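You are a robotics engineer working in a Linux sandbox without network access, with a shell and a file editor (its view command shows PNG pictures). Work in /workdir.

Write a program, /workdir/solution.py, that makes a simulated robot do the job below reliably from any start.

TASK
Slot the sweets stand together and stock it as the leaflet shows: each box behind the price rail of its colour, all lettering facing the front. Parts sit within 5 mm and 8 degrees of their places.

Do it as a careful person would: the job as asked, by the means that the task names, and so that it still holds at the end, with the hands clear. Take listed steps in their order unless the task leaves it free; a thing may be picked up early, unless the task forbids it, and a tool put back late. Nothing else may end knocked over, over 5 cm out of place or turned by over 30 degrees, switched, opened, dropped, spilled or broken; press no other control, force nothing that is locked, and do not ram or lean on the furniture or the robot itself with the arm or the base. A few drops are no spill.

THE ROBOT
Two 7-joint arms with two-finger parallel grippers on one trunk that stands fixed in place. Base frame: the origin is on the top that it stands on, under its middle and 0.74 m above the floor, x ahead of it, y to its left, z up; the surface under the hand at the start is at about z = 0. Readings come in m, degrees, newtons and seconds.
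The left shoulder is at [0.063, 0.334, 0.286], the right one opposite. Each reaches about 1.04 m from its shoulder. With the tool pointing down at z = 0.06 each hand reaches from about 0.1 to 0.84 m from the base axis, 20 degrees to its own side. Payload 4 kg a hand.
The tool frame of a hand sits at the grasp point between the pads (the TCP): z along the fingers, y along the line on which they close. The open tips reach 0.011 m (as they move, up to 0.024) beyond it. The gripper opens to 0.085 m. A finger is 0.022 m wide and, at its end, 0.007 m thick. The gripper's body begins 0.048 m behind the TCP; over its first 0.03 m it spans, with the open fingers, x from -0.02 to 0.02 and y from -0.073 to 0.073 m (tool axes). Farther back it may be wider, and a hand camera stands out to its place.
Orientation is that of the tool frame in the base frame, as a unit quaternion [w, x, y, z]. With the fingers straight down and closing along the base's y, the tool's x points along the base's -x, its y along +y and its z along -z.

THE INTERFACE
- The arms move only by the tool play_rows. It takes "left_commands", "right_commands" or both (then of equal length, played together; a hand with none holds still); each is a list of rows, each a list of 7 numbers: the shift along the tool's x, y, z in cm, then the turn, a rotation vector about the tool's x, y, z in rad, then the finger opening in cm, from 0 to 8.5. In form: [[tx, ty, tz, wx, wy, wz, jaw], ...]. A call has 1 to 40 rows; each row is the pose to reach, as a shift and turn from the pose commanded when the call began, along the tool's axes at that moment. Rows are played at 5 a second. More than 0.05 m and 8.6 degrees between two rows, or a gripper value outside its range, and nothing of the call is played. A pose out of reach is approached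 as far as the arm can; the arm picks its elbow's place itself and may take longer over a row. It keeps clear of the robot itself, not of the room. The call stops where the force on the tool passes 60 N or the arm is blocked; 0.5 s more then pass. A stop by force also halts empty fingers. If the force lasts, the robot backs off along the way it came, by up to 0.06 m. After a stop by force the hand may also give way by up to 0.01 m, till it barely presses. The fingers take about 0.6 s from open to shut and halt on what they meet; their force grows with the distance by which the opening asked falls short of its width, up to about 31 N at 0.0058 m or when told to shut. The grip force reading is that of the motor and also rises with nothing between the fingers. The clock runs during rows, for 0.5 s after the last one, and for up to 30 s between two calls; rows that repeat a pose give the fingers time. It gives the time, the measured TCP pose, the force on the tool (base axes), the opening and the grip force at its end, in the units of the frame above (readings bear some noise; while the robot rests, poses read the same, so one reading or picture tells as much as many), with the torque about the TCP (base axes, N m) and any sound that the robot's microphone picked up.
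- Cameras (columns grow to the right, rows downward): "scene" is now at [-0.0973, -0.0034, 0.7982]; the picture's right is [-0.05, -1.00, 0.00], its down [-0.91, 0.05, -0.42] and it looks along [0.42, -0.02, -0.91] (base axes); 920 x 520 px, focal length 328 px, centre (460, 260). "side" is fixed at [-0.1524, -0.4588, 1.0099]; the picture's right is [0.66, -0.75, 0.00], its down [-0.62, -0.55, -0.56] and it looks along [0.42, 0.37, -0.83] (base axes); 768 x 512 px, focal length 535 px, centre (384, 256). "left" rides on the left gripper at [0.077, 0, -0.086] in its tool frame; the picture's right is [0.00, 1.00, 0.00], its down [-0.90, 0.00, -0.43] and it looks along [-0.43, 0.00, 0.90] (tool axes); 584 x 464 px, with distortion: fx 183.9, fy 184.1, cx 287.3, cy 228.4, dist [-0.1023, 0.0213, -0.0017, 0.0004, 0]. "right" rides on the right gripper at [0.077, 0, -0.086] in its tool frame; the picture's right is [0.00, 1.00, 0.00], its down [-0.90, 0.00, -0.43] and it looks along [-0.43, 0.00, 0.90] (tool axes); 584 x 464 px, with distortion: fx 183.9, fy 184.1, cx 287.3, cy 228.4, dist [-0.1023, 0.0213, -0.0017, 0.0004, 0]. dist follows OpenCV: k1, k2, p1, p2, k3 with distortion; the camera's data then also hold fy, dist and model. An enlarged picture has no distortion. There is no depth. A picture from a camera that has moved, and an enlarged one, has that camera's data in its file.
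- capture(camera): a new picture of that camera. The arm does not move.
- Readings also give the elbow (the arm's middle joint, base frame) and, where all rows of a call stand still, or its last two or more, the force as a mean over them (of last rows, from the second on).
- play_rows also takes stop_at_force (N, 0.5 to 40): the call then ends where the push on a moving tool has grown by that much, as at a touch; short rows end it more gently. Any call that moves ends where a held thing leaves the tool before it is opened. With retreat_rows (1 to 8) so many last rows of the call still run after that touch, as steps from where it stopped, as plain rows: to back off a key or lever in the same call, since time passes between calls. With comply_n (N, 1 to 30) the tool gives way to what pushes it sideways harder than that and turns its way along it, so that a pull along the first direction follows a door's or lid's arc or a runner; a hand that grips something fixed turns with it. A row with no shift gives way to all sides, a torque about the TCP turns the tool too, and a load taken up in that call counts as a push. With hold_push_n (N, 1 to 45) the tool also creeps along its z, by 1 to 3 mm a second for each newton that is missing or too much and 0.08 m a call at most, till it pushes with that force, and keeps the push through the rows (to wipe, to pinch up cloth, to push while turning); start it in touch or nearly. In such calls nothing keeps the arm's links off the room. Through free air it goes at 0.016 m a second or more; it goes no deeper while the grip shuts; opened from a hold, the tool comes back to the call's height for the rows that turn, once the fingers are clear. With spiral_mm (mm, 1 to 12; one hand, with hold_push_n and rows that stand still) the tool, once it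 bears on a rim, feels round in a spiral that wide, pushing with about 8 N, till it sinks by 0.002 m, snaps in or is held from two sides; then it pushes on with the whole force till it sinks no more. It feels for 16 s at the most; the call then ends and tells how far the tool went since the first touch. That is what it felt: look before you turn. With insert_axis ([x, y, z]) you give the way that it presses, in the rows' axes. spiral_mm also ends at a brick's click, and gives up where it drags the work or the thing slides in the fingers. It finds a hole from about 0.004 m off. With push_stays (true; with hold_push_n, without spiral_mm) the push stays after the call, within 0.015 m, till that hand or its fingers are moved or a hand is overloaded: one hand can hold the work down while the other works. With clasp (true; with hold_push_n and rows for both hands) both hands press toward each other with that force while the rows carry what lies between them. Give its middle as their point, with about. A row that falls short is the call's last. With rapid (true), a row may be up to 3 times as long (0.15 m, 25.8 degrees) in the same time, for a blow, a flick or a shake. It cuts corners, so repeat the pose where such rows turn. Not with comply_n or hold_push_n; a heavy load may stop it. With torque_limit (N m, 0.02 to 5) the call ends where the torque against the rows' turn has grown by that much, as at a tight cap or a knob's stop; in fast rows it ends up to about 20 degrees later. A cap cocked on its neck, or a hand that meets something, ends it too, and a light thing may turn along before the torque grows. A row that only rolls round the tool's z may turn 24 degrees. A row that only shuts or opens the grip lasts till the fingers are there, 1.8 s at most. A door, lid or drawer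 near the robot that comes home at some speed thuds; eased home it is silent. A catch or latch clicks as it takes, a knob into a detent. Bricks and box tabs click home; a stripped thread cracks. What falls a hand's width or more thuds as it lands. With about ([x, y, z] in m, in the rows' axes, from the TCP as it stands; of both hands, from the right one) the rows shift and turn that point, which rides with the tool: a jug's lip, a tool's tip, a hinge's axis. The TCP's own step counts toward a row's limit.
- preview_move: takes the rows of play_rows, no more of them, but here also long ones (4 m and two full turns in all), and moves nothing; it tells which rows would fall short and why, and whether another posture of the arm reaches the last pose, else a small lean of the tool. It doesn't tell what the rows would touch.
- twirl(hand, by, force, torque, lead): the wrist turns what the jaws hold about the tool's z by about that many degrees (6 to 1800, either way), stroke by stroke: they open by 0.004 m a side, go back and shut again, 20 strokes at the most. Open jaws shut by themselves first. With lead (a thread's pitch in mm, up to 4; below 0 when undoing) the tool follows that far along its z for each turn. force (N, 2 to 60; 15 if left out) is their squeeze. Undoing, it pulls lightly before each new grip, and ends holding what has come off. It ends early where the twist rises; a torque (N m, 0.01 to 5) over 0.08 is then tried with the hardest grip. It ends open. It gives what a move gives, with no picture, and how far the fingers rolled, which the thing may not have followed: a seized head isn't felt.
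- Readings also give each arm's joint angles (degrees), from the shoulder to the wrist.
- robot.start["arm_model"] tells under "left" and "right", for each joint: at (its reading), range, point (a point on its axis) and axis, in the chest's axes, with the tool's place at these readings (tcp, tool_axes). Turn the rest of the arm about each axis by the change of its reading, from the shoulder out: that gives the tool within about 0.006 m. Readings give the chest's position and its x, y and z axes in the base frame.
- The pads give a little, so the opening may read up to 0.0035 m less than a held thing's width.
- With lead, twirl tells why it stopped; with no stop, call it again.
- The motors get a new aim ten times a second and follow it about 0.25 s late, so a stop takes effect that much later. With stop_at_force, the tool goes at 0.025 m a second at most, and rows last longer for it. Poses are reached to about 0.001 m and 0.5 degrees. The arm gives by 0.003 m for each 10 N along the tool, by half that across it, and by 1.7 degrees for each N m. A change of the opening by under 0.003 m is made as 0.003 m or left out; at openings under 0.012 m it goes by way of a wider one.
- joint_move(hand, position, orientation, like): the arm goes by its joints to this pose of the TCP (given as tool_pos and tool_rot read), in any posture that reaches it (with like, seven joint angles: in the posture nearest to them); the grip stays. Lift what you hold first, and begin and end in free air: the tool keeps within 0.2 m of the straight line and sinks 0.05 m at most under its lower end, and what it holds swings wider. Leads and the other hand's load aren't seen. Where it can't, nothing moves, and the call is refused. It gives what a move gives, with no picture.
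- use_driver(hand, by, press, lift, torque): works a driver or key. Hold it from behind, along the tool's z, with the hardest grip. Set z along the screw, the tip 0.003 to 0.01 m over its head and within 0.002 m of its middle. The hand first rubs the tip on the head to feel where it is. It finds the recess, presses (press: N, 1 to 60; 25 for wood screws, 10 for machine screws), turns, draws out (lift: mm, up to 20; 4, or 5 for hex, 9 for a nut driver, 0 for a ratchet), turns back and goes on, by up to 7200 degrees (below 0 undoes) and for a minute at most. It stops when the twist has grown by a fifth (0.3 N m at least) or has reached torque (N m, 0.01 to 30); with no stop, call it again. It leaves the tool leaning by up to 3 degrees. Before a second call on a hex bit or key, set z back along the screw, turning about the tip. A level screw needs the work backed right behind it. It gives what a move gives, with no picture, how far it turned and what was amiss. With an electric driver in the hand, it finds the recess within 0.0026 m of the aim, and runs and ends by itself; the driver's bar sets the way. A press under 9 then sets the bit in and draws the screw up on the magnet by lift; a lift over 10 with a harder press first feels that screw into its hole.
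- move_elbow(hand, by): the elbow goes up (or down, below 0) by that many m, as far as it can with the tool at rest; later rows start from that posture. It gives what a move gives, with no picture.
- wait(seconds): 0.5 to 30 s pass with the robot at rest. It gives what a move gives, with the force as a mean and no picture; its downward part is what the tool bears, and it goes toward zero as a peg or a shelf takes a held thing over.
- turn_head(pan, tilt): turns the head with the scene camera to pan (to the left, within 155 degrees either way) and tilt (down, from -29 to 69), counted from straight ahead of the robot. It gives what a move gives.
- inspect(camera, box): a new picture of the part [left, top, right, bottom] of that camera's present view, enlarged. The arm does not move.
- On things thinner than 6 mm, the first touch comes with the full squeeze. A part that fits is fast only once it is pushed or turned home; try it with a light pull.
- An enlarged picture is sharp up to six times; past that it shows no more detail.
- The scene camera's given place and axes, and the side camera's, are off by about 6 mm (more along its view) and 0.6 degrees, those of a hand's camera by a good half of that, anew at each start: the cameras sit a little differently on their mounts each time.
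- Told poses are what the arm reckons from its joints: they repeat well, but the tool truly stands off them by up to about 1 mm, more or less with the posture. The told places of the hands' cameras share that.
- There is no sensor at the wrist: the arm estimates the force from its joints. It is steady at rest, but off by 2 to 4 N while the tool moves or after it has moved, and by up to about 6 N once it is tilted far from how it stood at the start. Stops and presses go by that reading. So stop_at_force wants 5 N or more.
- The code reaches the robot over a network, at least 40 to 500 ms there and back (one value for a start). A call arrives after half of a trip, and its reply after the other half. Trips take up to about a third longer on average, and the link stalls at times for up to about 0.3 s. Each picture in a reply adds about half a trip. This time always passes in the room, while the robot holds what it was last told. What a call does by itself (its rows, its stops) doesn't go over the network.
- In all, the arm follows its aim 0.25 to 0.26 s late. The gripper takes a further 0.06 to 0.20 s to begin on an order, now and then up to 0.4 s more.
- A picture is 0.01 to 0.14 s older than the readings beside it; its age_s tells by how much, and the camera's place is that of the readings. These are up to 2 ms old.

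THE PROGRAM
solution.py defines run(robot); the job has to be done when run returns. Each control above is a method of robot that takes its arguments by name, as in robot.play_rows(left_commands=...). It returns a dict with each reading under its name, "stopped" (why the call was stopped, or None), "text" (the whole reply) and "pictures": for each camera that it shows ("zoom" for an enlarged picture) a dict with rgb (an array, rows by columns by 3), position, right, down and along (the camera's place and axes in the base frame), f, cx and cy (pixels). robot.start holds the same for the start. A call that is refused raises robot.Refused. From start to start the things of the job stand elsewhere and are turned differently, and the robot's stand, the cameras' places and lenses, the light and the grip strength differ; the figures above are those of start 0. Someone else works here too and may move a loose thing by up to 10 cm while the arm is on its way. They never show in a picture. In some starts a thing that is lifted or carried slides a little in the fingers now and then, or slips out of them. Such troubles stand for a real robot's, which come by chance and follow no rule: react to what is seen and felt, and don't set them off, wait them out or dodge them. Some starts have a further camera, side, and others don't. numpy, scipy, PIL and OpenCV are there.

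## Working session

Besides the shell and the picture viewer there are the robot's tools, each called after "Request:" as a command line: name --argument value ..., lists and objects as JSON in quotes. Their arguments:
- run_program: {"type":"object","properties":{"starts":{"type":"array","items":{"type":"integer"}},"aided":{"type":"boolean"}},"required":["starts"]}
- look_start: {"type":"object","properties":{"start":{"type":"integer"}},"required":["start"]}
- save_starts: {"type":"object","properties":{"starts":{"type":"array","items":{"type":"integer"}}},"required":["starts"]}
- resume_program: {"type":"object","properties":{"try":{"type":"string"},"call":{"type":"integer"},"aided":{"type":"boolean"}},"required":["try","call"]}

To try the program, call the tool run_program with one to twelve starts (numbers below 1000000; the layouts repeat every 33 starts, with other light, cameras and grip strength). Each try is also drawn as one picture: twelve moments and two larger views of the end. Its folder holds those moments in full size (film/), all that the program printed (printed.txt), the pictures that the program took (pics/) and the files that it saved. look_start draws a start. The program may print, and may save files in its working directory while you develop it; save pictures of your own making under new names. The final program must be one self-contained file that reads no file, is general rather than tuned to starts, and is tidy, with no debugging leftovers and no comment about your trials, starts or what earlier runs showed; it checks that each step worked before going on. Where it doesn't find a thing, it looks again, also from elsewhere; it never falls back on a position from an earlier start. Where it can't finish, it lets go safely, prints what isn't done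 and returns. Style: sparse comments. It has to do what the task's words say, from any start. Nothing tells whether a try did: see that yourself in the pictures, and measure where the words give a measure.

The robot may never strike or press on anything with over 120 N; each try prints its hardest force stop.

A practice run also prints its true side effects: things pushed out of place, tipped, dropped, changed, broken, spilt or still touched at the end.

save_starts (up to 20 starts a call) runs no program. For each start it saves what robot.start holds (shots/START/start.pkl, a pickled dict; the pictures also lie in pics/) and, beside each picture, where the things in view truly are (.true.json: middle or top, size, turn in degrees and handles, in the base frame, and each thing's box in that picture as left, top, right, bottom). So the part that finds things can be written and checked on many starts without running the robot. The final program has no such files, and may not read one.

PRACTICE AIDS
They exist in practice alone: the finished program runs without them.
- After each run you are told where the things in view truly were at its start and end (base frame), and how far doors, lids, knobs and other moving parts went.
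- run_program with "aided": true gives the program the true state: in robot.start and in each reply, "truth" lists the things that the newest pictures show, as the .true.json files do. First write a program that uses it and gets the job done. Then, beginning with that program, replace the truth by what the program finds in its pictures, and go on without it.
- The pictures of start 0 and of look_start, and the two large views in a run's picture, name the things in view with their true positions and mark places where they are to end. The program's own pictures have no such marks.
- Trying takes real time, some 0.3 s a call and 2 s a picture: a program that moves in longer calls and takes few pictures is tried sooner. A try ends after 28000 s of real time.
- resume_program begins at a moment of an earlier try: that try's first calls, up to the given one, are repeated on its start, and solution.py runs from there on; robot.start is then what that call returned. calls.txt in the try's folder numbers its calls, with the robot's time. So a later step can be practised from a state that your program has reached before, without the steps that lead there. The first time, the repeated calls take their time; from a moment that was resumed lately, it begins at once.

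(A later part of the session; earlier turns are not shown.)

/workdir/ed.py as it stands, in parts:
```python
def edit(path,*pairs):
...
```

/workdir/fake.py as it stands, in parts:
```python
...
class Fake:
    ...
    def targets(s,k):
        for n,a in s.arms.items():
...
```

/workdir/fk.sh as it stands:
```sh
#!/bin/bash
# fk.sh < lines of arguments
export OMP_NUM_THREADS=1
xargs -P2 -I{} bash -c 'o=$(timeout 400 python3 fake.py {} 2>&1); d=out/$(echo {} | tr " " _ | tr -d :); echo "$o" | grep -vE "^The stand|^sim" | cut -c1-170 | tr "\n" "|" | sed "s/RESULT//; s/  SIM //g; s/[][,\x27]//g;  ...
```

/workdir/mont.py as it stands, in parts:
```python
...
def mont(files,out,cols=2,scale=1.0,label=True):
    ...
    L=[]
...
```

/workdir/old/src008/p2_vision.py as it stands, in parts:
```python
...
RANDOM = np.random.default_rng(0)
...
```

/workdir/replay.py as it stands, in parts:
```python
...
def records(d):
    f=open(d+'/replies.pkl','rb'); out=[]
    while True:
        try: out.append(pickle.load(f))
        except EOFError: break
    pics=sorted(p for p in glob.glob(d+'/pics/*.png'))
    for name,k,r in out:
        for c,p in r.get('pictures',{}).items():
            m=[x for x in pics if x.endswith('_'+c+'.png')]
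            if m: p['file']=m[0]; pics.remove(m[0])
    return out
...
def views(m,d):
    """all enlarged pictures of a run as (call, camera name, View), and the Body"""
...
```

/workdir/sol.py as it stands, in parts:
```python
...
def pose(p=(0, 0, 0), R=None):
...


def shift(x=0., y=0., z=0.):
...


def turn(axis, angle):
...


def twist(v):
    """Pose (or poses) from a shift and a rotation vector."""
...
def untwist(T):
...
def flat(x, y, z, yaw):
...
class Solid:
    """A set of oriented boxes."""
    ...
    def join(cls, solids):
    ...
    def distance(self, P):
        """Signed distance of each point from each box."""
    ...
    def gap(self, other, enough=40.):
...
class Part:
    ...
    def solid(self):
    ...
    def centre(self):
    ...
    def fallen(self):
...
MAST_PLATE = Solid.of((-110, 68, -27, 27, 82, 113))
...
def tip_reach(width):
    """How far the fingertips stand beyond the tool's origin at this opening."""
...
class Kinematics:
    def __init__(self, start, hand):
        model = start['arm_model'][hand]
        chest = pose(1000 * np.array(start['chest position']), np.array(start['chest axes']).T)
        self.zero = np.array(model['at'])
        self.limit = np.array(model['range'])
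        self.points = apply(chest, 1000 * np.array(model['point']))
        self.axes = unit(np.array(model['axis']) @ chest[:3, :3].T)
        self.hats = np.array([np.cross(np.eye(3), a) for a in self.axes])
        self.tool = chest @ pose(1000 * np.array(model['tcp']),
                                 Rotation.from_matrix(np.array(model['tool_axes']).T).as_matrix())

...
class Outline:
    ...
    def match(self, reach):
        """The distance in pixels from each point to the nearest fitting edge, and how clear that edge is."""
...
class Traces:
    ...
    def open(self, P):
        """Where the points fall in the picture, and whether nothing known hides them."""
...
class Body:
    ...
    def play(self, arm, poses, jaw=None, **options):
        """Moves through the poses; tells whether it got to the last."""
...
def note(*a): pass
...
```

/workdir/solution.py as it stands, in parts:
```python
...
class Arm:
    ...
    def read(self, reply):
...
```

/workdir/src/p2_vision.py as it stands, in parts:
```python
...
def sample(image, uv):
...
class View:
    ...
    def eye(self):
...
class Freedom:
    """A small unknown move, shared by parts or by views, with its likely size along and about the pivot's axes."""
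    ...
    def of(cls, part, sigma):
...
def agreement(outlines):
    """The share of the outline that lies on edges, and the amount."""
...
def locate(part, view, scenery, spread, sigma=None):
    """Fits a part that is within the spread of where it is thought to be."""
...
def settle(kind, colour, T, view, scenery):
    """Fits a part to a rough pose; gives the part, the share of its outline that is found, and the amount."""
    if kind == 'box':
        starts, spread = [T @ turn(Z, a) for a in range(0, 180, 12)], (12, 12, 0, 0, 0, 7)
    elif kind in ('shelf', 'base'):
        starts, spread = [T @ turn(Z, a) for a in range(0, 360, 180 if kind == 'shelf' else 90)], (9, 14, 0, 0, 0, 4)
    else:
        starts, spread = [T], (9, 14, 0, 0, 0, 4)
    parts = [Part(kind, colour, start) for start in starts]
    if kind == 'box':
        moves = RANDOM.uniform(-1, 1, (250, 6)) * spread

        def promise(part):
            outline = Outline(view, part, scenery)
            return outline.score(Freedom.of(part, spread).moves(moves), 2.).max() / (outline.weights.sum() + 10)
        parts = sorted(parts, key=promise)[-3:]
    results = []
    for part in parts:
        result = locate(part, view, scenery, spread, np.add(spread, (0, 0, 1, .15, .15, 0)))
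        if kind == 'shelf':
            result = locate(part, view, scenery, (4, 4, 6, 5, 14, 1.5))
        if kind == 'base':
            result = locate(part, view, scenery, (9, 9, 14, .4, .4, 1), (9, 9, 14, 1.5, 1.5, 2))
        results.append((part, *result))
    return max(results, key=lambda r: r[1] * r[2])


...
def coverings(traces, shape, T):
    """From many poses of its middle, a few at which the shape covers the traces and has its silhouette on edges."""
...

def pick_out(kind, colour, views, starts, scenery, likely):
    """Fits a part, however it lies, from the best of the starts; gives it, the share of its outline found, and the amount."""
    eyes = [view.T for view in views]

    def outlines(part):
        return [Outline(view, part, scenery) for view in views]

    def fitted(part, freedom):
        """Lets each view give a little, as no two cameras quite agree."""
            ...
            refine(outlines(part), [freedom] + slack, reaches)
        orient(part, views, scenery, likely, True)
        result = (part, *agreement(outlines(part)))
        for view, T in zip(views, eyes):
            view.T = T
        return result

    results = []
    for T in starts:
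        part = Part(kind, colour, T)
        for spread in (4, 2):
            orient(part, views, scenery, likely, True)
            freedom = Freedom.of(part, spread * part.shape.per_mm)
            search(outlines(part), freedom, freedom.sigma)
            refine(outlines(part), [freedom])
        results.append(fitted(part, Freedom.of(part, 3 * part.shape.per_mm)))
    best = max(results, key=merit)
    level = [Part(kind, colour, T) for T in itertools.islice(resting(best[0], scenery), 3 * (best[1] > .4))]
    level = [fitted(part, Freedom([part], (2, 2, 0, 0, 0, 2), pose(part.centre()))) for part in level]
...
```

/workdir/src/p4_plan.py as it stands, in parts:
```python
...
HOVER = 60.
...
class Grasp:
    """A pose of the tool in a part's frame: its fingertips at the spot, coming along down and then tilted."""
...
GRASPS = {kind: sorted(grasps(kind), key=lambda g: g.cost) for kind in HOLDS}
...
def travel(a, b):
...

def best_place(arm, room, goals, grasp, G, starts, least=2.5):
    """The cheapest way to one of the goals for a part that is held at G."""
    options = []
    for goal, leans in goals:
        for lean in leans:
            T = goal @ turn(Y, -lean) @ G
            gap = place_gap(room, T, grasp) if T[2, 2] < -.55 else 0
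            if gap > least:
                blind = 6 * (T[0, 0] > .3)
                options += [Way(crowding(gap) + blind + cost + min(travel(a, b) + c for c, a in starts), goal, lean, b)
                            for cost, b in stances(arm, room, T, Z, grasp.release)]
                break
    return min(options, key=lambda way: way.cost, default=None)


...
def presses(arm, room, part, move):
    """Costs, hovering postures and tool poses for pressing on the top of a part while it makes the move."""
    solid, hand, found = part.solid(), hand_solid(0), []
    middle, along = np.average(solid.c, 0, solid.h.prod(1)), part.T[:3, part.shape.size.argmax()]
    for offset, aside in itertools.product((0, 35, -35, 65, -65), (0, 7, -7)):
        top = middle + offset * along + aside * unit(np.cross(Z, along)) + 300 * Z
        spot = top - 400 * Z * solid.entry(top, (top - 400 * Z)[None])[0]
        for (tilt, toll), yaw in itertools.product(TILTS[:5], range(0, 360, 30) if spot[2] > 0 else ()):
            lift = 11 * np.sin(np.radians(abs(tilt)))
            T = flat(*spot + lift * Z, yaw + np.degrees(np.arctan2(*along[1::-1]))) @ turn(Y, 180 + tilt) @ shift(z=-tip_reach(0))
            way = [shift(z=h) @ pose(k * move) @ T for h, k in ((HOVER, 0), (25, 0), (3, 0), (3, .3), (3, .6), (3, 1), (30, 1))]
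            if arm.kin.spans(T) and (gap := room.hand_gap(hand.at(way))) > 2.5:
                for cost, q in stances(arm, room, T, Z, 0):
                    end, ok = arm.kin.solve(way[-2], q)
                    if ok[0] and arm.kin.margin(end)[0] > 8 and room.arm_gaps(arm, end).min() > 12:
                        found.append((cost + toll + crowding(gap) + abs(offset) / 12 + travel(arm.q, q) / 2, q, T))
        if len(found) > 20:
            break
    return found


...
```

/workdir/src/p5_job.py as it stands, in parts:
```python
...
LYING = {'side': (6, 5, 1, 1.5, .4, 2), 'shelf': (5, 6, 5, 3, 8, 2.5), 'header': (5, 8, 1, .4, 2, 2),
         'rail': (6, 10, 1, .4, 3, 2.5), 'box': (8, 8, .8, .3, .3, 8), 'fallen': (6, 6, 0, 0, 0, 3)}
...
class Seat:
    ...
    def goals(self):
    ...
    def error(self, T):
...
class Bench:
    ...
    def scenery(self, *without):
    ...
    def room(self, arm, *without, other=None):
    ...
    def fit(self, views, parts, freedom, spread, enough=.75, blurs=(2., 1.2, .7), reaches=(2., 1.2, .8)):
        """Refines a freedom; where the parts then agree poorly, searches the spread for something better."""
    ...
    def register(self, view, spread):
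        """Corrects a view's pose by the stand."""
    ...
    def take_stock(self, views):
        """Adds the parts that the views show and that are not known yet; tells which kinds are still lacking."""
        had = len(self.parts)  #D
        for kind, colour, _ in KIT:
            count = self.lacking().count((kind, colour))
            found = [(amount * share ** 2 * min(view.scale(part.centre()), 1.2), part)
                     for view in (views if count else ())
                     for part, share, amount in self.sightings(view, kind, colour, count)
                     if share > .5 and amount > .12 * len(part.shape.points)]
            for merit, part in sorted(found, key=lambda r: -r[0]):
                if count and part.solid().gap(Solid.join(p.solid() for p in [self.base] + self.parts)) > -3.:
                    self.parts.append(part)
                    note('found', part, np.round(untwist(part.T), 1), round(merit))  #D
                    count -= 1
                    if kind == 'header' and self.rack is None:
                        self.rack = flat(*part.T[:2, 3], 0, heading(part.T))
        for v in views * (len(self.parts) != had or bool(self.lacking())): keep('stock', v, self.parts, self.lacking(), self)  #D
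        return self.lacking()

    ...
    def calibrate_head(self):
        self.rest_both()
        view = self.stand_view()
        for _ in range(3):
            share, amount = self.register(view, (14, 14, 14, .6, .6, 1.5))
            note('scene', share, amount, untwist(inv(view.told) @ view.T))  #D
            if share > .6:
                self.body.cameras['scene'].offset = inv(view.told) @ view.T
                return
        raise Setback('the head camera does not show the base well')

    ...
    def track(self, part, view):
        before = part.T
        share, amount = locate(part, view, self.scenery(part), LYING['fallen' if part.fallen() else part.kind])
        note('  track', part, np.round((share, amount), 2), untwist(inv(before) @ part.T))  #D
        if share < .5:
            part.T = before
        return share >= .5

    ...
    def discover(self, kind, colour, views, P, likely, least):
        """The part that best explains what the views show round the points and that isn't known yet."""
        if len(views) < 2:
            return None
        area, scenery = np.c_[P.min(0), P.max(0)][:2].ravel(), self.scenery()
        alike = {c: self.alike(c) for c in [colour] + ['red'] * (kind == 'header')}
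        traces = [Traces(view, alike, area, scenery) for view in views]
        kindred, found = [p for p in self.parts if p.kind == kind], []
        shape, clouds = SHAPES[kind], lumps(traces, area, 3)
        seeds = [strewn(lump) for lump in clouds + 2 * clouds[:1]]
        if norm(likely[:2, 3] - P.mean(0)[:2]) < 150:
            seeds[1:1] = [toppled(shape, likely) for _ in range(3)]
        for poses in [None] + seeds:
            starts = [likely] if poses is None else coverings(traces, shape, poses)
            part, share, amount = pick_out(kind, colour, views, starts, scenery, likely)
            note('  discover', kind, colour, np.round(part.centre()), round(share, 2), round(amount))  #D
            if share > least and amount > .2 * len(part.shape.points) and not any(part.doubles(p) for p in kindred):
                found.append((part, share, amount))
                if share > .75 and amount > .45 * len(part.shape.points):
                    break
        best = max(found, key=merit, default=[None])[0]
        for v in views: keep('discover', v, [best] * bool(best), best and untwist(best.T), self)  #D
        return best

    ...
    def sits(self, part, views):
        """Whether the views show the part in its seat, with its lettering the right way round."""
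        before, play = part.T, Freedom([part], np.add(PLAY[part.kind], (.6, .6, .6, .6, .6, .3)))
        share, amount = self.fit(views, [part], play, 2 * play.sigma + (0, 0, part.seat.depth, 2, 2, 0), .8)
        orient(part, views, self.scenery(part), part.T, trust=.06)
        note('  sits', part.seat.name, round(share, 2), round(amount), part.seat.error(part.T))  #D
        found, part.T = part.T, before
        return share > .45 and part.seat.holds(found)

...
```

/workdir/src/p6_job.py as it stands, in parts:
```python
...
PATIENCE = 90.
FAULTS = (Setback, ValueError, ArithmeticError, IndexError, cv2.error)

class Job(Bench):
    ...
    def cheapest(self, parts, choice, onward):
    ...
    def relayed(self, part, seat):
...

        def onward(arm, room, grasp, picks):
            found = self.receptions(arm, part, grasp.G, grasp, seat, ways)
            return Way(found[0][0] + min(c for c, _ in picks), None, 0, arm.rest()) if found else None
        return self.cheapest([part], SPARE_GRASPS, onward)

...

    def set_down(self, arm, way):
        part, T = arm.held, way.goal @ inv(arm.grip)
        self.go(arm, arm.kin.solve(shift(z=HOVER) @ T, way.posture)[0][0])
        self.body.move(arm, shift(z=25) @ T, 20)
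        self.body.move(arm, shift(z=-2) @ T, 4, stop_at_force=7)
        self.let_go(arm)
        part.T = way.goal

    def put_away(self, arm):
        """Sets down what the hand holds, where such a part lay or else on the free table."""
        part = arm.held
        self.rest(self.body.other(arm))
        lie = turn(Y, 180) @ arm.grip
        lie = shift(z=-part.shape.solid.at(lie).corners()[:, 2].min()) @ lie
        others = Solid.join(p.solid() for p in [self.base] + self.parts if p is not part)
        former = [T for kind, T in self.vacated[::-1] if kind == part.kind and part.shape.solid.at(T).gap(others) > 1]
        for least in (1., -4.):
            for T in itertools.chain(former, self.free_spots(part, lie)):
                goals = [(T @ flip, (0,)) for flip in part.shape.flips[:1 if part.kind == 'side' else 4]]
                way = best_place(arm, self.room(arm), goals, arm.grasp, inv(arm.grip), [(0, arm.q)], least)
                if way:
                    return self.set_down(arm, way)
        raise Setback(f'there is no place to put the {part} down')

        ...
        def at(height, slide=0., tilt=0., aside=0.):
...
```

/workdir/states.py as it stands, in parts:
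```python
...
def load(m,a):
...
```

View /workdir/runs/017_start116/film.png

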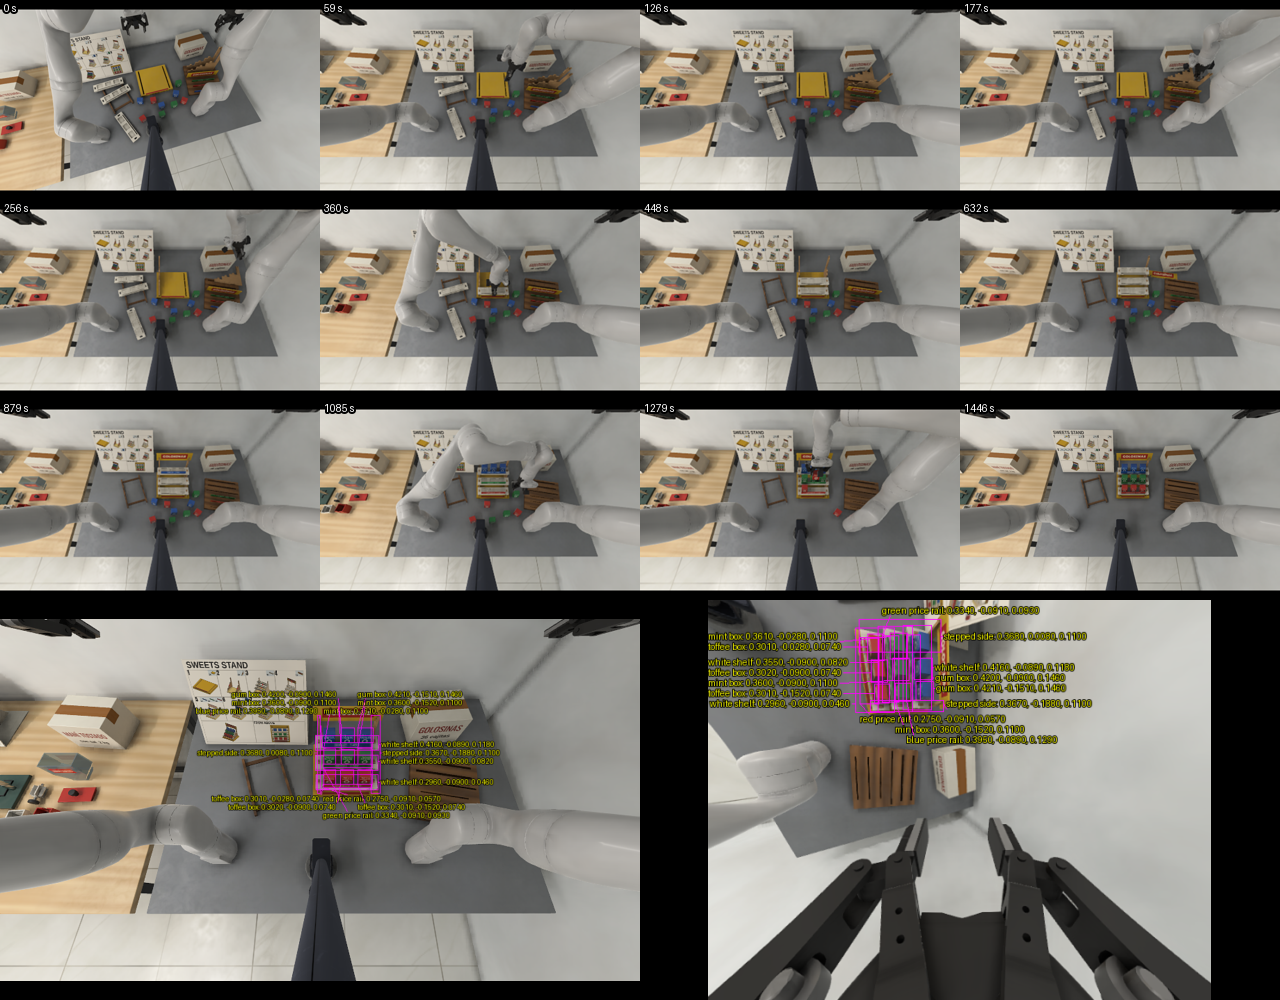

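```bash
cd /workdir; cat > ends.py <<'EOF'
"""ends.py dirs: montage of each try's last audit picture from the head"""
import sys,glob,cv2,numpy as np,re
from mont import mont
ims=[]
for d in sys.argv[1:]:
    fs=sorted(glob.glob(d+'/pics/*zoom*.png')) or sorted(glob.glob(d+'/pics/*.png'))
    a=sorted(glob.glob(d+'/k*_audit.jpg'))
    f=fs[-1]
    if a:
        n=int(a[-1].split('/')[-1].split('_')[1]); c=[x for x in fs if abs(int(x.split('/')[-1].split('_')[0])-n)<=0]
        f=c[0] if c else a[-1]
    im=cv2.imread(f); im=cv2.resize(im,(300,int(300*im.shape[0]/im.shape[1])),interpolation=cv2.INTER_AREA)
    cv2.putText(im,d.split('start')[-1],(3,16),0,.6,(255,0,255),2); ims.append(im)
mont(ims,'m.png',6 if len(ims)>12 else 4,1)
EOF
ls runs/017_start111/pics | tail -4; ls runs/017_start111/k*audit*; python3 ends.py runs/016_* runs/017_*
```

```text
695_zoom.json
695_zoom.png
698_zoom.json
698_zoom.png
runs/017_start111/k030_093_audit.jpg
runs/017_start111/k038_119_audit.jpg
runs/017_start111/k044_141_audit.jpg
runs/017_start111/k057_190_audit.jpg
runs/017_start111/k065_217_audit.jpg
runs/017_start111/k073_245_audit.jpg
runs/017_start111/k079_267_audit.jpg
runs/017_start111/k092_317_audit.jpg
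runs/017_start111/k100_351_audit.jpg
runs/017_start111/k108_379_audit.jpg
runs/017_start111/k114_401_audit.jpg
runs/017_start111/k142_530_audit.jpg
runs/017_start111/k147_555_audit.jpg
runs/017_start111/k163_646_audit.jpg
```

View /workdir/m.png

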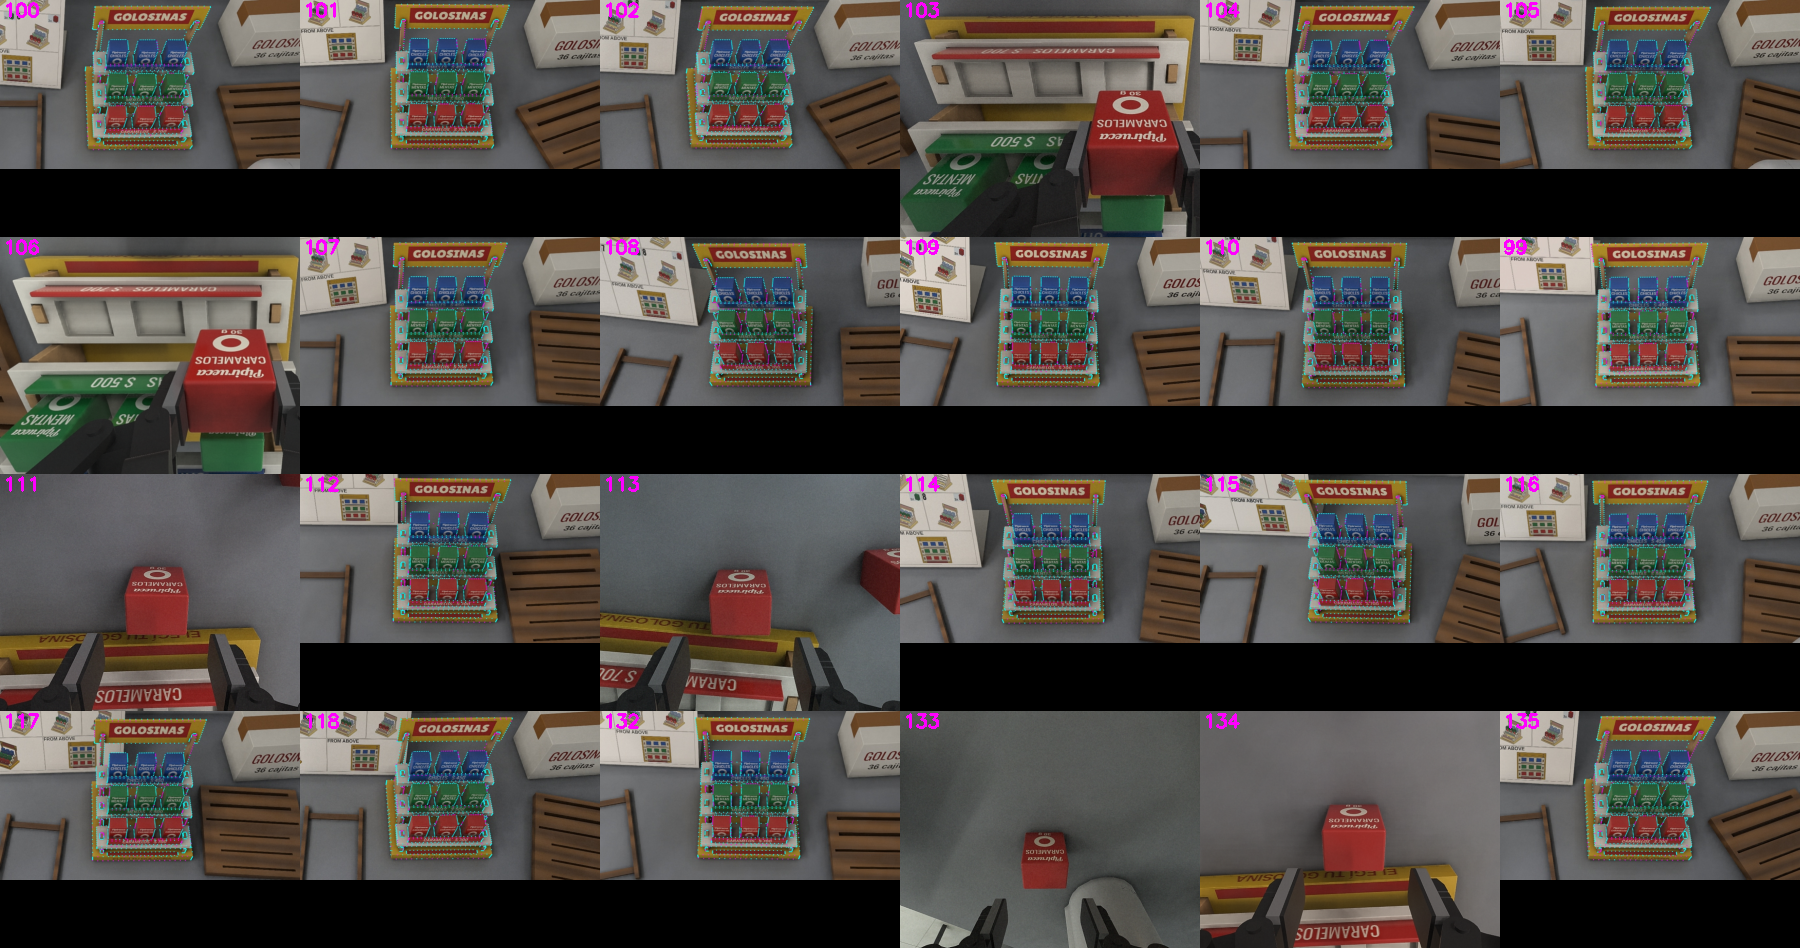

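```bash
cd /workdir; cat > ends.py <<'EOF'
"""ends.py dirs: montage of each try's last enlarged picture from the head"""
import sys,glob,cv2,numpy as np,json
from mont import mont
ims=[]
for d in sys.argv[1:]:
    fs=sorted(glob.glob(d+'/pics/*zoom*.json'),key=lambda f:-int(f.split('/')[-1].split('_')[0]))
    def head(f):
        p=json.load(open(f))['position']; return p[0]<0.03 and p[2]>.72 and abs(p[1])<.06
    f=next(f for f in fs if head(f))[:-4]+'png'
    im=cv2.imread(f); im=cv2.resize(im,(440,int(440*im.shape[0]/im.shape[1])),interpolation=cv2.INTER_AREA)[:,50:390]
    im=im.copy(); cv2.putText(im,d.split('start')[-1],(3,16),0,.6,(255,0,255),2); ims.append(im)
mont(ims,'m.png',4 if len(ims)>6 else 3,1)
EOF
python3 ends.py runs/016_start10[36] runs/017_start11[13] runs/017_start13[34]
```

```text
(no output)
```

View /workdir/m.png

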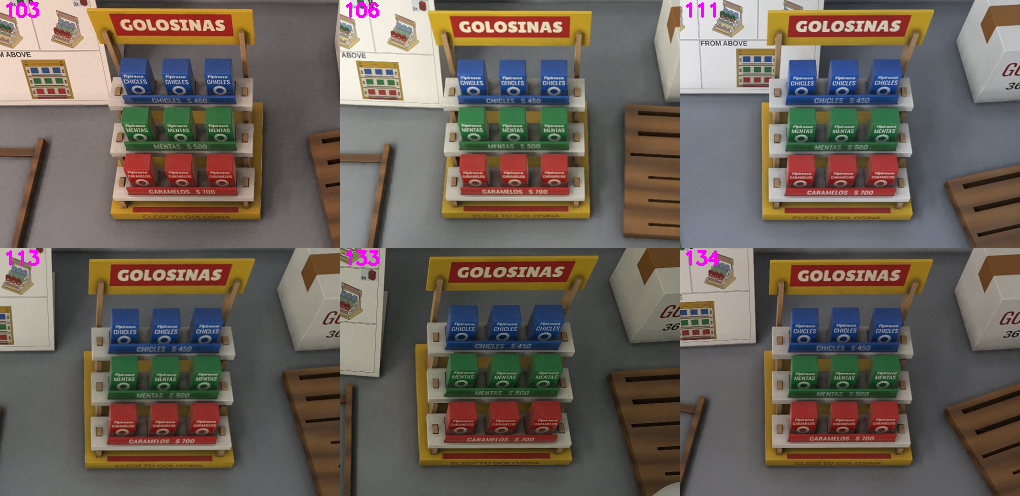

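```bash
cd /workdir; cat build.py; python3 build.py final; wc solution.py; python3 -m pyflakes solution.py 2>&1 | head; python3 - <<'EOF'
import ast,re,collections
src=open('/workdir/solution.py').read(); t=ast.parse(src)
loads=collections.Counter(); 
for n in ast.walk(t):
    if isinstance(n,ast.Name) and isinstance(n.ctx,ast.Load): loads[n.id]+=1
    if isinstance(n,ast.Attribute) and isinstance(n.ctx,ast.Load): loads[n.attr]+=1
for n in ast.walk(t):
    if isinstance(n,(ast.FunctionDef,ast.ClassDef)) and not loads[n.name] and not n.name.startswith('__'): print('unused def',n.name)
    if isinstance(n,ast.Attribute) and isinstance(n.ctx,ast.Store) and not loads[n.attr]: print('unused attr',n.attr,n.lineno)
    if isinstance(n,ast.FunctionDef):
        st={m.id for m in ast.walk(n) if isinstance(m,ast.Name) and isinstance(m.ctx,ast.Store)}|{a.arg for a in n.args.args}
        ld={m.id for m in ast.walk(n) if isinstance(m,ast.Name) and isinstance(m.ctx,ast.Load)}
        u=st-ld-{'_','self','cls'}
        if u: print('unused local',n.name,u)
for n in t.body:
    if isinstance(n,ast.Assign):
        for m in ast.walk(n.targets[0]):
            if isinstance(m,ast.Name) and not loads[m.id]: print('unused const',m.id)
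    if isinstance(n,(ast.Import,ast.ImportFrom)):
        for a in n.names:
            if not loads[a.asname or a.name]: print('unused import',a.name)
print('long lines',[ (i+1,len(l)) for i,l in enumerate(src.splitlines()) if len(l)>130])
print(re.findall(r'.*\b(?:note|keep|open|print)\(.*',src))
EOF
grep -n "#" solution.py | cut -c1-170
```

```text
import sys,re,glob
def source(dev=True):
    s='\n\n'.join(open(f).read() for f in sorted(glob.glob('/workdir/src/p*.py')))
    if not dev: s=''.join(l for l in s.splitlines(True) if not l.rstrip().endswith('#D'))
    return s
if __name__=='__main__':
    mode=sys.argv[1] if len(sys.argv)>1 else 'dev'
    if mode=='final': open('/workdir/solution.py','w').write(source(False))
    else:
        open('/workdir/sol.py','w').write(source()+'\n\ndef note(*a): pass\ndef keep(*a,**k): pass\n')
        if mode!='lib': open('/workdir/solution.py','w').write(source()+'\n\n'+open('/workdir/src/dev.py').read()+(open(sys.argv[2]).read() if len(sys.argv)>2 else ''))
  2476  15416 122134 solution.py
python3.13: No module named pyflakes
unused def run
unused local take_stock {'merit'}
unused local calibrate_head {'amount'}
unused local track {'amount'}
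unused local sits {'amount'}
unused local onward {'room'}
long lines [(528, 131), (1412, 132), (1990, 131), (2197, 132)]
['    def open(self, P):', '        uv, shown = self.open(P)', '        uv, shown = self.open(P)', '        print(f\'Not done: {", ".join(job.undone())}.\', f\'Last trouble: {trouble}.\' if trouble else \'\')', "        print('The stand is assembled and stocked.')"]
18:# ---------------------------------------------------------------- geometry
174:# ---------------------------------------------------------------- the parts
175:# Each part's frame is the stand's: x from the front to the back, z up, the origin in the middle of its foot.
176:# An edge is its two ends, the normals of its two faces and the widths of those faces.
299:# ---------------------------------------------------------------- the robot's body
404:# ---------------------------------------------------------------- vision
692:# Levels at which the colour must show, then the footprint along y and x, and the foot's height.
762:# ---------------------------------------------------------------- vision of parts that lie anyhow
773:# Spots (y, z) of the front that bear white ink, and spots that are bare.
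949:# ---------------------------------------------------------------- the robot
1085:# ---------------------------------------------------------------- planning
1096:# For each kind: the closing axis, the width there, openings to come with, the one to leave with, fingertip spots.
1104:# Further holds, from any side, on parts that have fallen: the closing axis, the width there, spots midway in the part.
1399:# ---------------------------------------------------------------- the job
1406:# Likely errors along and about a part's axes: where it lies, in the fingers, and on its seat.
1411:# The things behind the work: where to look for each, from the base, and how far round.
1413:# How far sideways and outward the hand leans to look at the base.
1415:# Places to look at, from the base.
1511:    # ------------------------------------------------------------ what is known
1575:    # ------------------------------------------------------------ getting about
1645:    # ------------------------------------------------------------ finding things
1840:    # ------------------------------------------------------------ finding a part that has gone astray
1928:# ---------------------------------------------------------------- the job
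1930:# For each long part: the axis along which it lies, and how far from the middle its two ends enter.
1944:    # ------------------------------------------------------------ choosing what to do
2071:    # ------------------------------------------------------------ taking a part
2166:    # ------------------------------------------------------------ passing a part from hand to hand
2237:    # ------------------------------------------------------------ measuring at the stand
2297:    # ------------------------------------------------------------ putting a part in its place
2389:        # A rail goes in leaning where the header leaves the knuckles no room; a fingertip then sets it upright.
2400:    # ------------------------------------------------------------ the whole job
```

```bash
cd /workdir; cat > t_slip2.py <<'EOF'
import pickle,sys,re,numpy as np
for d in sys.argv[1:]:
    f=open(d+'/replies.pkl','rb'); R=[]
    while True:
        try: R.append(pickle.load(f))
        except EOFError: break
    R=[r for r in R if 'refused' not in r[2]]
    test=-9; plan=''; g=0; ho=False
    for l in open(d+'/log.txt'):
        n=re.match(r'\[(\d+)',l); n=int(n[1]) if n else 0
        if 'TEST' in l: test=n
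        if '] plan ' in l: plan='RELAY' if 'RELAY' in l else 'direct'; ho=False
        if 'taking' in l: ho=True
        if 'gripped' in l: g=n
        m=re.match(r'\[(\d+).*SETBACK the (\w+) (\w+) slipped out of the (\w+)',l)
        if m and n-test>2:
            h=m[4]; P=lambda i: np.array(R[i][2][h+'_tool_pos'])*1000
            print(d[-9:],n,m[2],m[3],h,plan,'HO'*ho,'calls since grip',n-g,'t %.1f'%(R[n][2]['t']-R[g][2]['t']),'moved',np.round(P(n)-P(g)),'z',round(P(n)[2]),R[n][0],str(R[n][2].get('stopped'))[:20])
EOF
python3 t_slip2.py runs/011_* runs/014_* runs/015_start{67,68,70,71,75,76,78,79,80,81,82,83} runs/016_* runs/017_* 2>&1 | cut -c1-170
```

```text
1_start35 207 red rail right direct  calls since grip 1 t 2.1 moved [-1. -0. 60.] z 108 play_rows None
1_start39 145 yellow header right direct  calls since grip 1 t 2.0 moved [-0. -0. 60.] z 128 play_rows stopped in row 6 (ri
1_start42 121 white shelf left direct  calls since grip 3 t 7.9 moved [ 13. -25. 247.] z 273 joint_move stopped (left hand):
5_start68 390 blue rail right RELAY  calls since grip 3 t 10.4 moved [ 46. 513. 285.] z 328 joint_move stopped (right hand)
5_start68 531 blue box left direct  calls since grip 1 t 2.1 moved [ 0.  0. 60.] z 98 play_rows stopped in row 6 (le
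5_start71 181 white shelf right direct  calls since grip 2 t 5.3 moved [  0.   6. 110.] z 136 play_rows stopped in row 2 (ri
5_start75 412 red rail left direct  calls since grip 1 t 1.5 moved [-0. -0. 44.] z 90 play_rows stopped in row 5 (le
5_start75 441 red rail left direct  calls since grip 1 t 1.8 moved [ 2.  0. 55.] z 100 play_rows stopped in row 6 (le
5_start75 716 red box right direct  calls since grip 1 t 1.8 moved [ 0. -0. 59.] z 110 play_rows stopped in row 6 (ri
_start103 256 blue box right direct  calls since grip 2 t 2.4 moved [-0.  0. 67.] z 119 play_rows stopped in row 1 (ri
_start104 109 white shelf right direct  calls since grip 2 t 4.3 moved [ 58. -18.  90.] z 116 joint_move stopped (right hand)
_start106 308 green box right direct  calls since grip 2 t 4.1 moved [121.  65. 127.] z 178 play_rows stopped in row 5 (ri
_start109 184 green rail left direct  calls since grip 1 t 2.2 moved [-2. -0. 61.] z 108 play_rows stopped in row 6 (le
_start109 316 blue box left direct  calls since grip 2 t 2.7 moved [13. -9. 67.] z 118 play_rows stopped in row 1 (le
_start109 379 green box right direct  calls since grip 1 t 1.6 moved [ 1.  1. 57.] z 109 play_rows stopped in row 6 (ri
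_start111 101 tan side right direct  calls since grip 1 t 1.9 moved [ 0. -0. 61.] z 167 play_rows stopped in row 6 (ri
_start111 199 white shelf right direct  calls since grip 1 t 2.7 moved [-2. -1. 60.] z 81 play_rows stopped in row 6 (ri
_start111 226 white shelf right direct  calls since grip 1 t 2.0 moved [-2. -0. 60.] z 81 play_rows stopped in row 6 (ri
_start112 117 white shelf right direct  calls since grip 1 t 1.6 moved [-0. -0. 48.] z 77 play_rows stopped in row 6 (ri
_start112 237 yellow header left direct  calls since grip 1 t 1.8 moved [-0.  0. 60.] z 116 play_rows stopped in row 6 (le
_start115 312 red rail left direct  calls since grip 1 t 2.0 moved [-2.  0. 61.] z 106 play_rows None
_start116 651 red box left direct  calls since grip 1 t 1.9 moved [-0.  1. 59.] z 119 play_rows stopped in row 6 (le
_start132 593 red box left direct  calls since grip 3 t 5.5 moved [ 126. -100.  164.] z 216 play_rows stopped in row 6 (le
_start132 625 red box left RELAY  calls since grip 3 t 6.9 moved [107.  45. 127.] z 157 joint_move stopped (left hand):
_start133 583 red box left direct  calls since grip 3 t 7.0 moved [  4.  -2. 287.] z 337 joint_move stopped (left hand):
```

```bash
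cd /workdir; awk 'length>125 {print FILENAME": "FNR": "$0}' src/p*.py | grep -v "#D$" | cut -c1-200
```

```text
src/p2_vision.py: 125:         return cv2.morphologyEx(np.clip(4 * tone - (1.6 if colour == 'tan' else .4), 0, 1), cv2.MORPH_CLOSE, np.ones((size, size)))
src/p2_vision.py: 463:     T = pose(last[:3, 3]) @ twist(RANDOM.normal(size=(count, 6)) * (22, 22, 0, 3, 3, 10)) @ pose(R=last[:3, :3]) @ twist(roll)
src/p2_vision.py: 515:     """Fits a part, however it lies, from the best of the starts; gives it, the share of its outline found, and the amount."""
src/p2_vision.py: 523:         slack = [Freedom([view], np.repeat((norm(view.eye - part.centre()) / 250, .1), 3), pose(part.centre())) for view in views]
src/p4_plan.py: 28:     'box': [(axis, width, [(0, 0, z) for z in (15, 28, 41)]) for axis, width in ((Y, 40), (X, 30))] + [(Z, 56, [(0, 0, 28)])],
src/p4_plan.py: 59:                 yield Grasp(spot + (depth - short) * down, sign * axis, down, tilt, width, (width + 14, width + 8), width + 12,
src/p4_plan.py: 225:             T = flat(*spot + lift * Z, yaw + np.degrees(np.arctan2(*along[1::-1]))) @ turn(Y, 180 + tilt) @ shift(z=-tip_reach(0))
src/p4_plan.py: 226:             way = [shift(z=h) @ pose(k * move) @ T for h, k in ((HOVER, 0), (25, 0), (3, 0), (3, .3), (3, .6), (3, 1), (30, 1))]
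src/p5_job.py: 14: PROPS = {'carton': (flat(210, -360, 0, 0), (40, 40, 0, 0, 0, 8)), 'leaflet': (shift(115, 355) @ turn(Y, 25), (85, 60, 0, 0, 3, 12))}
src/p6_job.py: 32:         return self.cheapest(parts, GRASPS, lambda arm, room, grasp, picks: best_place(arm, room, goals, grasp, grasp.G, picks))
src/p6_job.py: 61:         spots += sorted((flat(px, y + dy, 0, yaw) @ lie for px in np.arange(70, x + 61, 30) for dy in np.arange(-510, 511, 30)
src/p6_job.py: 63:         others = Solid.join([self.scenery(part), self.backdrop, MAST_PLATE, Solid.of((x - 135, x + 125, y - 135, y + 135, 0, 200)),
src/p6_job.py: 73:                     and (low[2] > 2 or solid.distance(self.clutter).min(initial=99) > room + 3 and solid.gap(frames) > room - 12):
src/p6_job.py: 278:         for start, flip in itertools.product([part.T] + [squared] * bool(askew), part.shape.flips[:1 + 3 * (part.kind == 'shelf')]):
src/p6_job.py: 428:         way = [at(heights[-1], second, slope)] * 2 + [at(heights[-1] - k * .3, second, slope * (1 - k / 5)) for k in range(1, 6)]
src/p6_job.py: 453:             way = next(filter(None, (best_place(arm, self.room(arm), seat.goals(), arm.grasp, inv(arm.grip), [(0, arm.q)], least)
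```

```bash
cd /workdir; PYTHONPATH=/workdir python3 - <<'EOF'
from ed import edit
edit('src/p2_vision.py',
"""        return cv2.morphologyEx(np.clip(4 * tone - (1.6 if colour == 'tan' else .4), 0, 1), cv2.MORPH_CLOSE, np.ones((size, size)))
""","""        sure = np.clip(4 * tone - (1.6 if colour == 'tan' else .4), 0, 1)
        return cv2.morphologyEx(sure, cv2.MORPH_CLOSE, np.ones((size, size)))
""",
"""    T = pose(last[:3, 3]) @ twist(RANDOM.normal(size=(count, 6)) * (22, 22, 0, 3, 3, 10)) @ pose(R=last[:3, :3]) @ twist(roll)
""","""    scatter = RANDOM.normal(size=(count, 6)) * (22, 22, 0, 3, 3, 10)
    T = pose(last[:3, 3]) @ twist(scatter) @ pose(R=last[:3, :3]) @ twist(roll)
""",
'''    """Fits a part, however it lies, from the best of the starts; gives it, the share of its outline found, and the amount."""
''','''    """Fits a part, however it lies, from the best of the rough poses; gives it and its agreement."""
''',
'''def pick_out(kind, colour, views, starts, scenery, likely):''','''def pick_out(kind, colour, views, rough, scenery, likely):''',
'''    for T in starts:
        part = Part(kind, colour, T)
        for spread''','''    for T in rough:
        part = Part(kind, colour, T)
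        for spread''',
"""        slack = [Freedom([view], np.repeat((norm(view.eye - part.centre()) / 250, .1), 3), pose(part.centre())) for view in views]
""","""        slack = [Freedom([view], np.repeat((norm(view.eye - part.centre()) / 250, .1), 3), pose(part.centre()))
                 for view in views]
""",
"    def open(self, P):","    def exposed(self, P):",
"""        uv, shown = self.open(P)
        return sample(""","""        uv, shown = self.exposed(P)
        return sample(""",
"""        uv, shown = self.open(P)
        facing""","""        uv, shown = self.exposed(P)
        facing""",
"""        starts, spread = [T @ turn(Z, a) for a in range(0, 180, 12)], (12, 12, 0, 0, 0, 7)
    elif kind in ('shelf', 'base'):
        starts, spread = [T @ turn(Z, a) for a in range(0, 360, 180 if kind == 'shelf' else 90)], (9, 14, 0, 0, 0, 4)
    else:
        starts, spread = [T], (9, 14, 0, 0, 0, 4)
    parts = [Part(kind, colour, start) for start in starts]
""","""        yaws, spread = range(0, 180, 12), (12, 12, 0, 0, 0, 7)
    else:
        yaws, spread = range(0, 360, {'shelf': 180, 'base': 90}.get(kind, 360)), (9, 14, 0, 0, 0, 4)
    parts = [Part(kind, colour, T @ turn(Z, yaw)) for yaw in yaws]
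""")
edit('src/p4_plan.py',
"""    'box': [(axis, width, [(0, 0, z) for z in (15, 28, 41)]) for axis, width in ((Y, 40), (X, 30))] + [(Z, 56, [(0, 0, 28)])],
""","""    'box': [*((axis, width, [(0, 0, z) for z in (15, 28, 41)]) for axis, width in ((Y, 40), (X, 30))),
            (Z, 56, [(0, 0, 28)])],
""",
"""                yield Grasp(spot + (depth - short) * down, sign * axis, down, tilt, width, (width + 14, width + 8), width + 12,
                            cost + short * (1 + 4 * (half < 5)))
""","""                yield Grasp(spot + (depth - short) * down, sign * axis, down, tilt, width, (width + 14, width + 8),
                            width + 12, cost + short * (1 + 4 * (half < 5)))
""",
"""    middle, along = np.average(solid.c, 0, solid.h.prod(1)), part.T[:3, part.shape.size.argmax()]
""","""    middle, along = np.average(solid.c, 0, solid.h.prod(1)), part.T[:3, part.shape.size.argmax()]
    bearing = np.degrees(np.arctan2(along[1], along[0]))
    stages = ((HOVER, 0), (25, 0), (3, 0), (3, .3), (3, .6), (3, 1), (30, 1))
""",
"""            T = flat(*spot + lift * Z, yaw + np.degrees(np.arctan2(*along[1::-1]))) @ turn(Y, 180 + tilt) @ shift(z=-tip_reach(0))
            way = [shift(z=h) @ pose(k * move) @ T for h, k in ((HOVER, 0), (25, 0), (3, 0), (3, .3), (3, .6), (3, 1), (30, 1))]
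""","""            T = flat(*spot + lift * Z, bearing + yaw) @ turn(Y, 180 + tilt) @ shift(z=-tip_reach(0))
            way = [shift(z=h) @ pose(share * move) @ T for h, share in stages]
""",
"def best_place(arm, room, goals, grasp, G, starts, least=2.5):","def best_place(arm, room, goals, grasp, G, origins, least=2.5):",
"min(travel(a, b) + c for c, a in starts)","min(travel(a, b) + c for c, a in origins)")
edit('src/p5_job.py',
"# ---------------------------------------------------------------- the job\n","# ---------------------------------------------------------------- the bench\n",
"""PROPS = {'carton': (flat(210, -360, 0, 0), (40, 40, 0, 0, 0, 8)), 'leaflet': (shift(115, 355) @ turn(Y, 25), (85, 60, 0, 0, 3, 12))}
""","""PROPS = {'carton': (shift(210, -360), (40, 40, 0, 0, 0, 8)),
         'leaflet': (shift(115, 355) @ turn(Y, 25), (85, 60, 0, 0, 3, 12))}
""",
"""            for merit, part in sorted(found, key=lambda r: -r[0]):""","""            for _, part in sorted(found, key=lambda r: -r[0]):""",
"""np.round(untwist(part.T), 1), round(merit))  #D""","""np.round(untwist(part.T), 1), round(_))  #D""",
"""            share, amount = self.register(view, (14, 14, 14, .6, .6, 1.5))
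            note('scene', share, amount, untwist""","""            share, _ = self.register(view, (14, 14, 14, .6, .6, 1.5))
            note('scene', share, _, untwist""",
"""        share, amount = locate(part, view, self.scenery(part), LYING['fallen' if part.fallen() else part.kind])
        note('  track', part, np.round((share, amount), 2)""","""        share, _ = locate(part, view, self.scenery(part), LYING['fallen' if part.fallen() else part.kind])
        note('  track', part, np.round((share, _), 2)""",
"""        share, amount = self.fit(views, [part], play, 2 * play.sigma + (0, 0, part.seat.depth, 2, 2, 0), .8)
""","""        share, _ = self.fit(views, [part], play, 2 * play.sigma + (0, 0, part.seat.depth, 2, 2, 0), .8)
""",
"round(share, 2), round(amount), part.seat.error(part.T))  #D","round(share, 2), round(_), part.seat.error(part.T))  #D",
"""            starts = [likely] if poses is None else coverings(traces, shape, poses)
            part, share, amount = pick_out(kind, colour, views, starts, scenery, likely)
""","""            rough = [likely] if poses is None else coverings(traces, shape, poses)
            part, share, amount = pick_out(kind, colour, views, rough, scenery, likely)
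""")
edit('src/p6_job.py',
"FAULTS = (Setback, ValueError, ArithmeticError, IndexError, cv2.error)","FAULTS = (Setback, ValueError, ArithmeticError, LookupError, cv2.error)",
"""        return self.cheapest(parts, GRASPS, lambda arm, room, grasp, picks: best_place(arm, room, goals, grasp, grasp.G, picks))
""","""        def onward(arm, room, grasp, picks):
            return best_place(arm, room, goals, grasp, grasp.G, picks)
        return self.cheapest(parts, GRASPS, onward)
""",
"""        spots += sorted((flat(px, y + dy, 0, yaw) @ lie for px in np.arange(70, x + 61, 30) for dy in np.arange(-510, 511, 30)
                         for yaw in (0, 90)), key=lambda T: norm(T[:2, 3] - (250, 0)))
        others = Solid.join([self.scenery(part), self.backdrop, MAST_PLATE, Solid.of((x - 135, x + 125, y - 135, y + 135, 0, 200)),
                             *shunned])
""","""        table = itertools.product(np.arange(70, x + 61, 30), y + np.arange(-510, 511, 30), (0,), (0, 90))
        spots += sorted((flat(*spot) @ lie for spot in table), key=lambda T: norm(T[:2, 3] - (250, 0)))
        site = Solid.of((x - 135, x + 125, y - 135, y + 135, 0, 200))
        others = Solid.join([self.scenery(part), self.backdrop, MAST_PLATE, site, *shunned])
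""",
"""                    and (low[2] > 2 or solid.distance(self.clutter).min(initial=99) > room + 3 and solid.gap(frames) > room - 12):
""","""                    and (low[2] > 2 or solid.distance(self.clutter).min(initial=99) > room + 3
                         and solid.gap(frames) > room - 12):
""",
"""        for start, flip in itertools.product([part.T] + [squared] * bool(askew), part.shape.flips[:1 + 3 * (part.kind == 'shelf')]):
            part.T, views[0].T = start @ flip, eye
""","""        flips = part.shape.flips if part.kind == 'shelf' else [np.eye(4)]
        for rough, flip in itertools.product([part.T] + [squared] * bool(askew), flips):
            part.T, views[0].T = rough @ flip, eye
""",
"""        way = [at(heights[-1], second, slope)] * 2 + [at(heights[-1] - k * .3, second, slope * (1 - k / 5)) for k in range(1, 6)]
""","""        way = [at(heights[-1] - k * .3, second, slope * (1 - k / 5)) for k in (0, 0, 1, 2, 3, 4, 5)]
""",
"""            way = next(filter(None, (best_place(arm, self.room(arm), seat.goals(), arm.grasp, inv(arm.grip), [(0, arm.q)], least)
                                     for least in (2.5, .5))), None)
""","""            way = self.onward(arm, seat.goals(), 2.5) or self.onward(arm, seat.goals(), .5)
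""",
"""                way = best_place(arm, self.room(arm), goals, arm.grasp, inv(arm.grip), [(0, arm.q)], least)
                if way:
""","""                if way := self.onward(arm, goals, least):
""",
"""    def set_down(self, arm, way):
""","""    def onward(self, arm, goals, least):
        return best_place(arm, self.room(arm), goals, arm.grasp, inv(arm.grip), [(0, arm.q)], least)

    def set_down(self, arm, way):
""")
EOF
grep -n "\.open(\|starts" src/*.py *.py | grep -v "^sol" | cut -c1-150; python3 build.py dev; printf '%s\n' "11" "2 from:6 upto:9 drop:1:rack" "5 from:2 upto:4 drop:1" | ./fk.sh; python3 t_plans.py 70_445 83_337
```

```text
13 DROP blue rail rack 354. -477. 20.| 2 from:6 upto:9 drop:1:rack seated 9 of 9 picks 5 calls 112| cpu 25 1sb 1ho 0as
15 DROP white shelf down 255. -37. 6.| 5 from:2 upto:4 drop:1 seated 4 of 4 picks 4 calls 96| cpu 25 1sb 2ho 0as
 11 seated 18 of 18 picks 19 calls 377| cpu 77 0sb 0ho 1as
start70_445 ['blue rail'] ('drag', <solm.Part object at 0x7fdbb524c730>, 'left', array([-30.64, -25.71,   0.  ])) 5s
start83_337 ['red rail'] red rail left red rail cost 25.1 w 26 askew 0 RELAY 1s
```

```bash
cd /workdir; sed -i 's/self\.onward(/self.way_to(/g; s/def onward(self, arm, goals, least)/def way_to(self, arm, goals, least)/' src/p6_job.py; grep -n "way_to" src/p6_job.py | cut -c1-140; python3 build.py dev; echo "4 from:8 upto:11" | ./fk.sh; python3 build.py final; python3 -c "import solution; print('ok')"; grep -cE "note\(|keep\(|#D|TEST" solution.py; cp solution.py old/sol018.py; rm -rf old/src018; cp -r src old/src018
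```

```text
225:    def way_to(self, arm, goals, least):
247:                if way := self.way_to(arm, goals, least):
459:            way = self.way_to(arm, seat.goals(), 2.5) or self.way_to(arm, seat.goals(), .5)
 4 from:8 upto:11 seated 11 of 11 picks 3 calls 63| cpu 11 0sb 0ho 0as
ok
0
```

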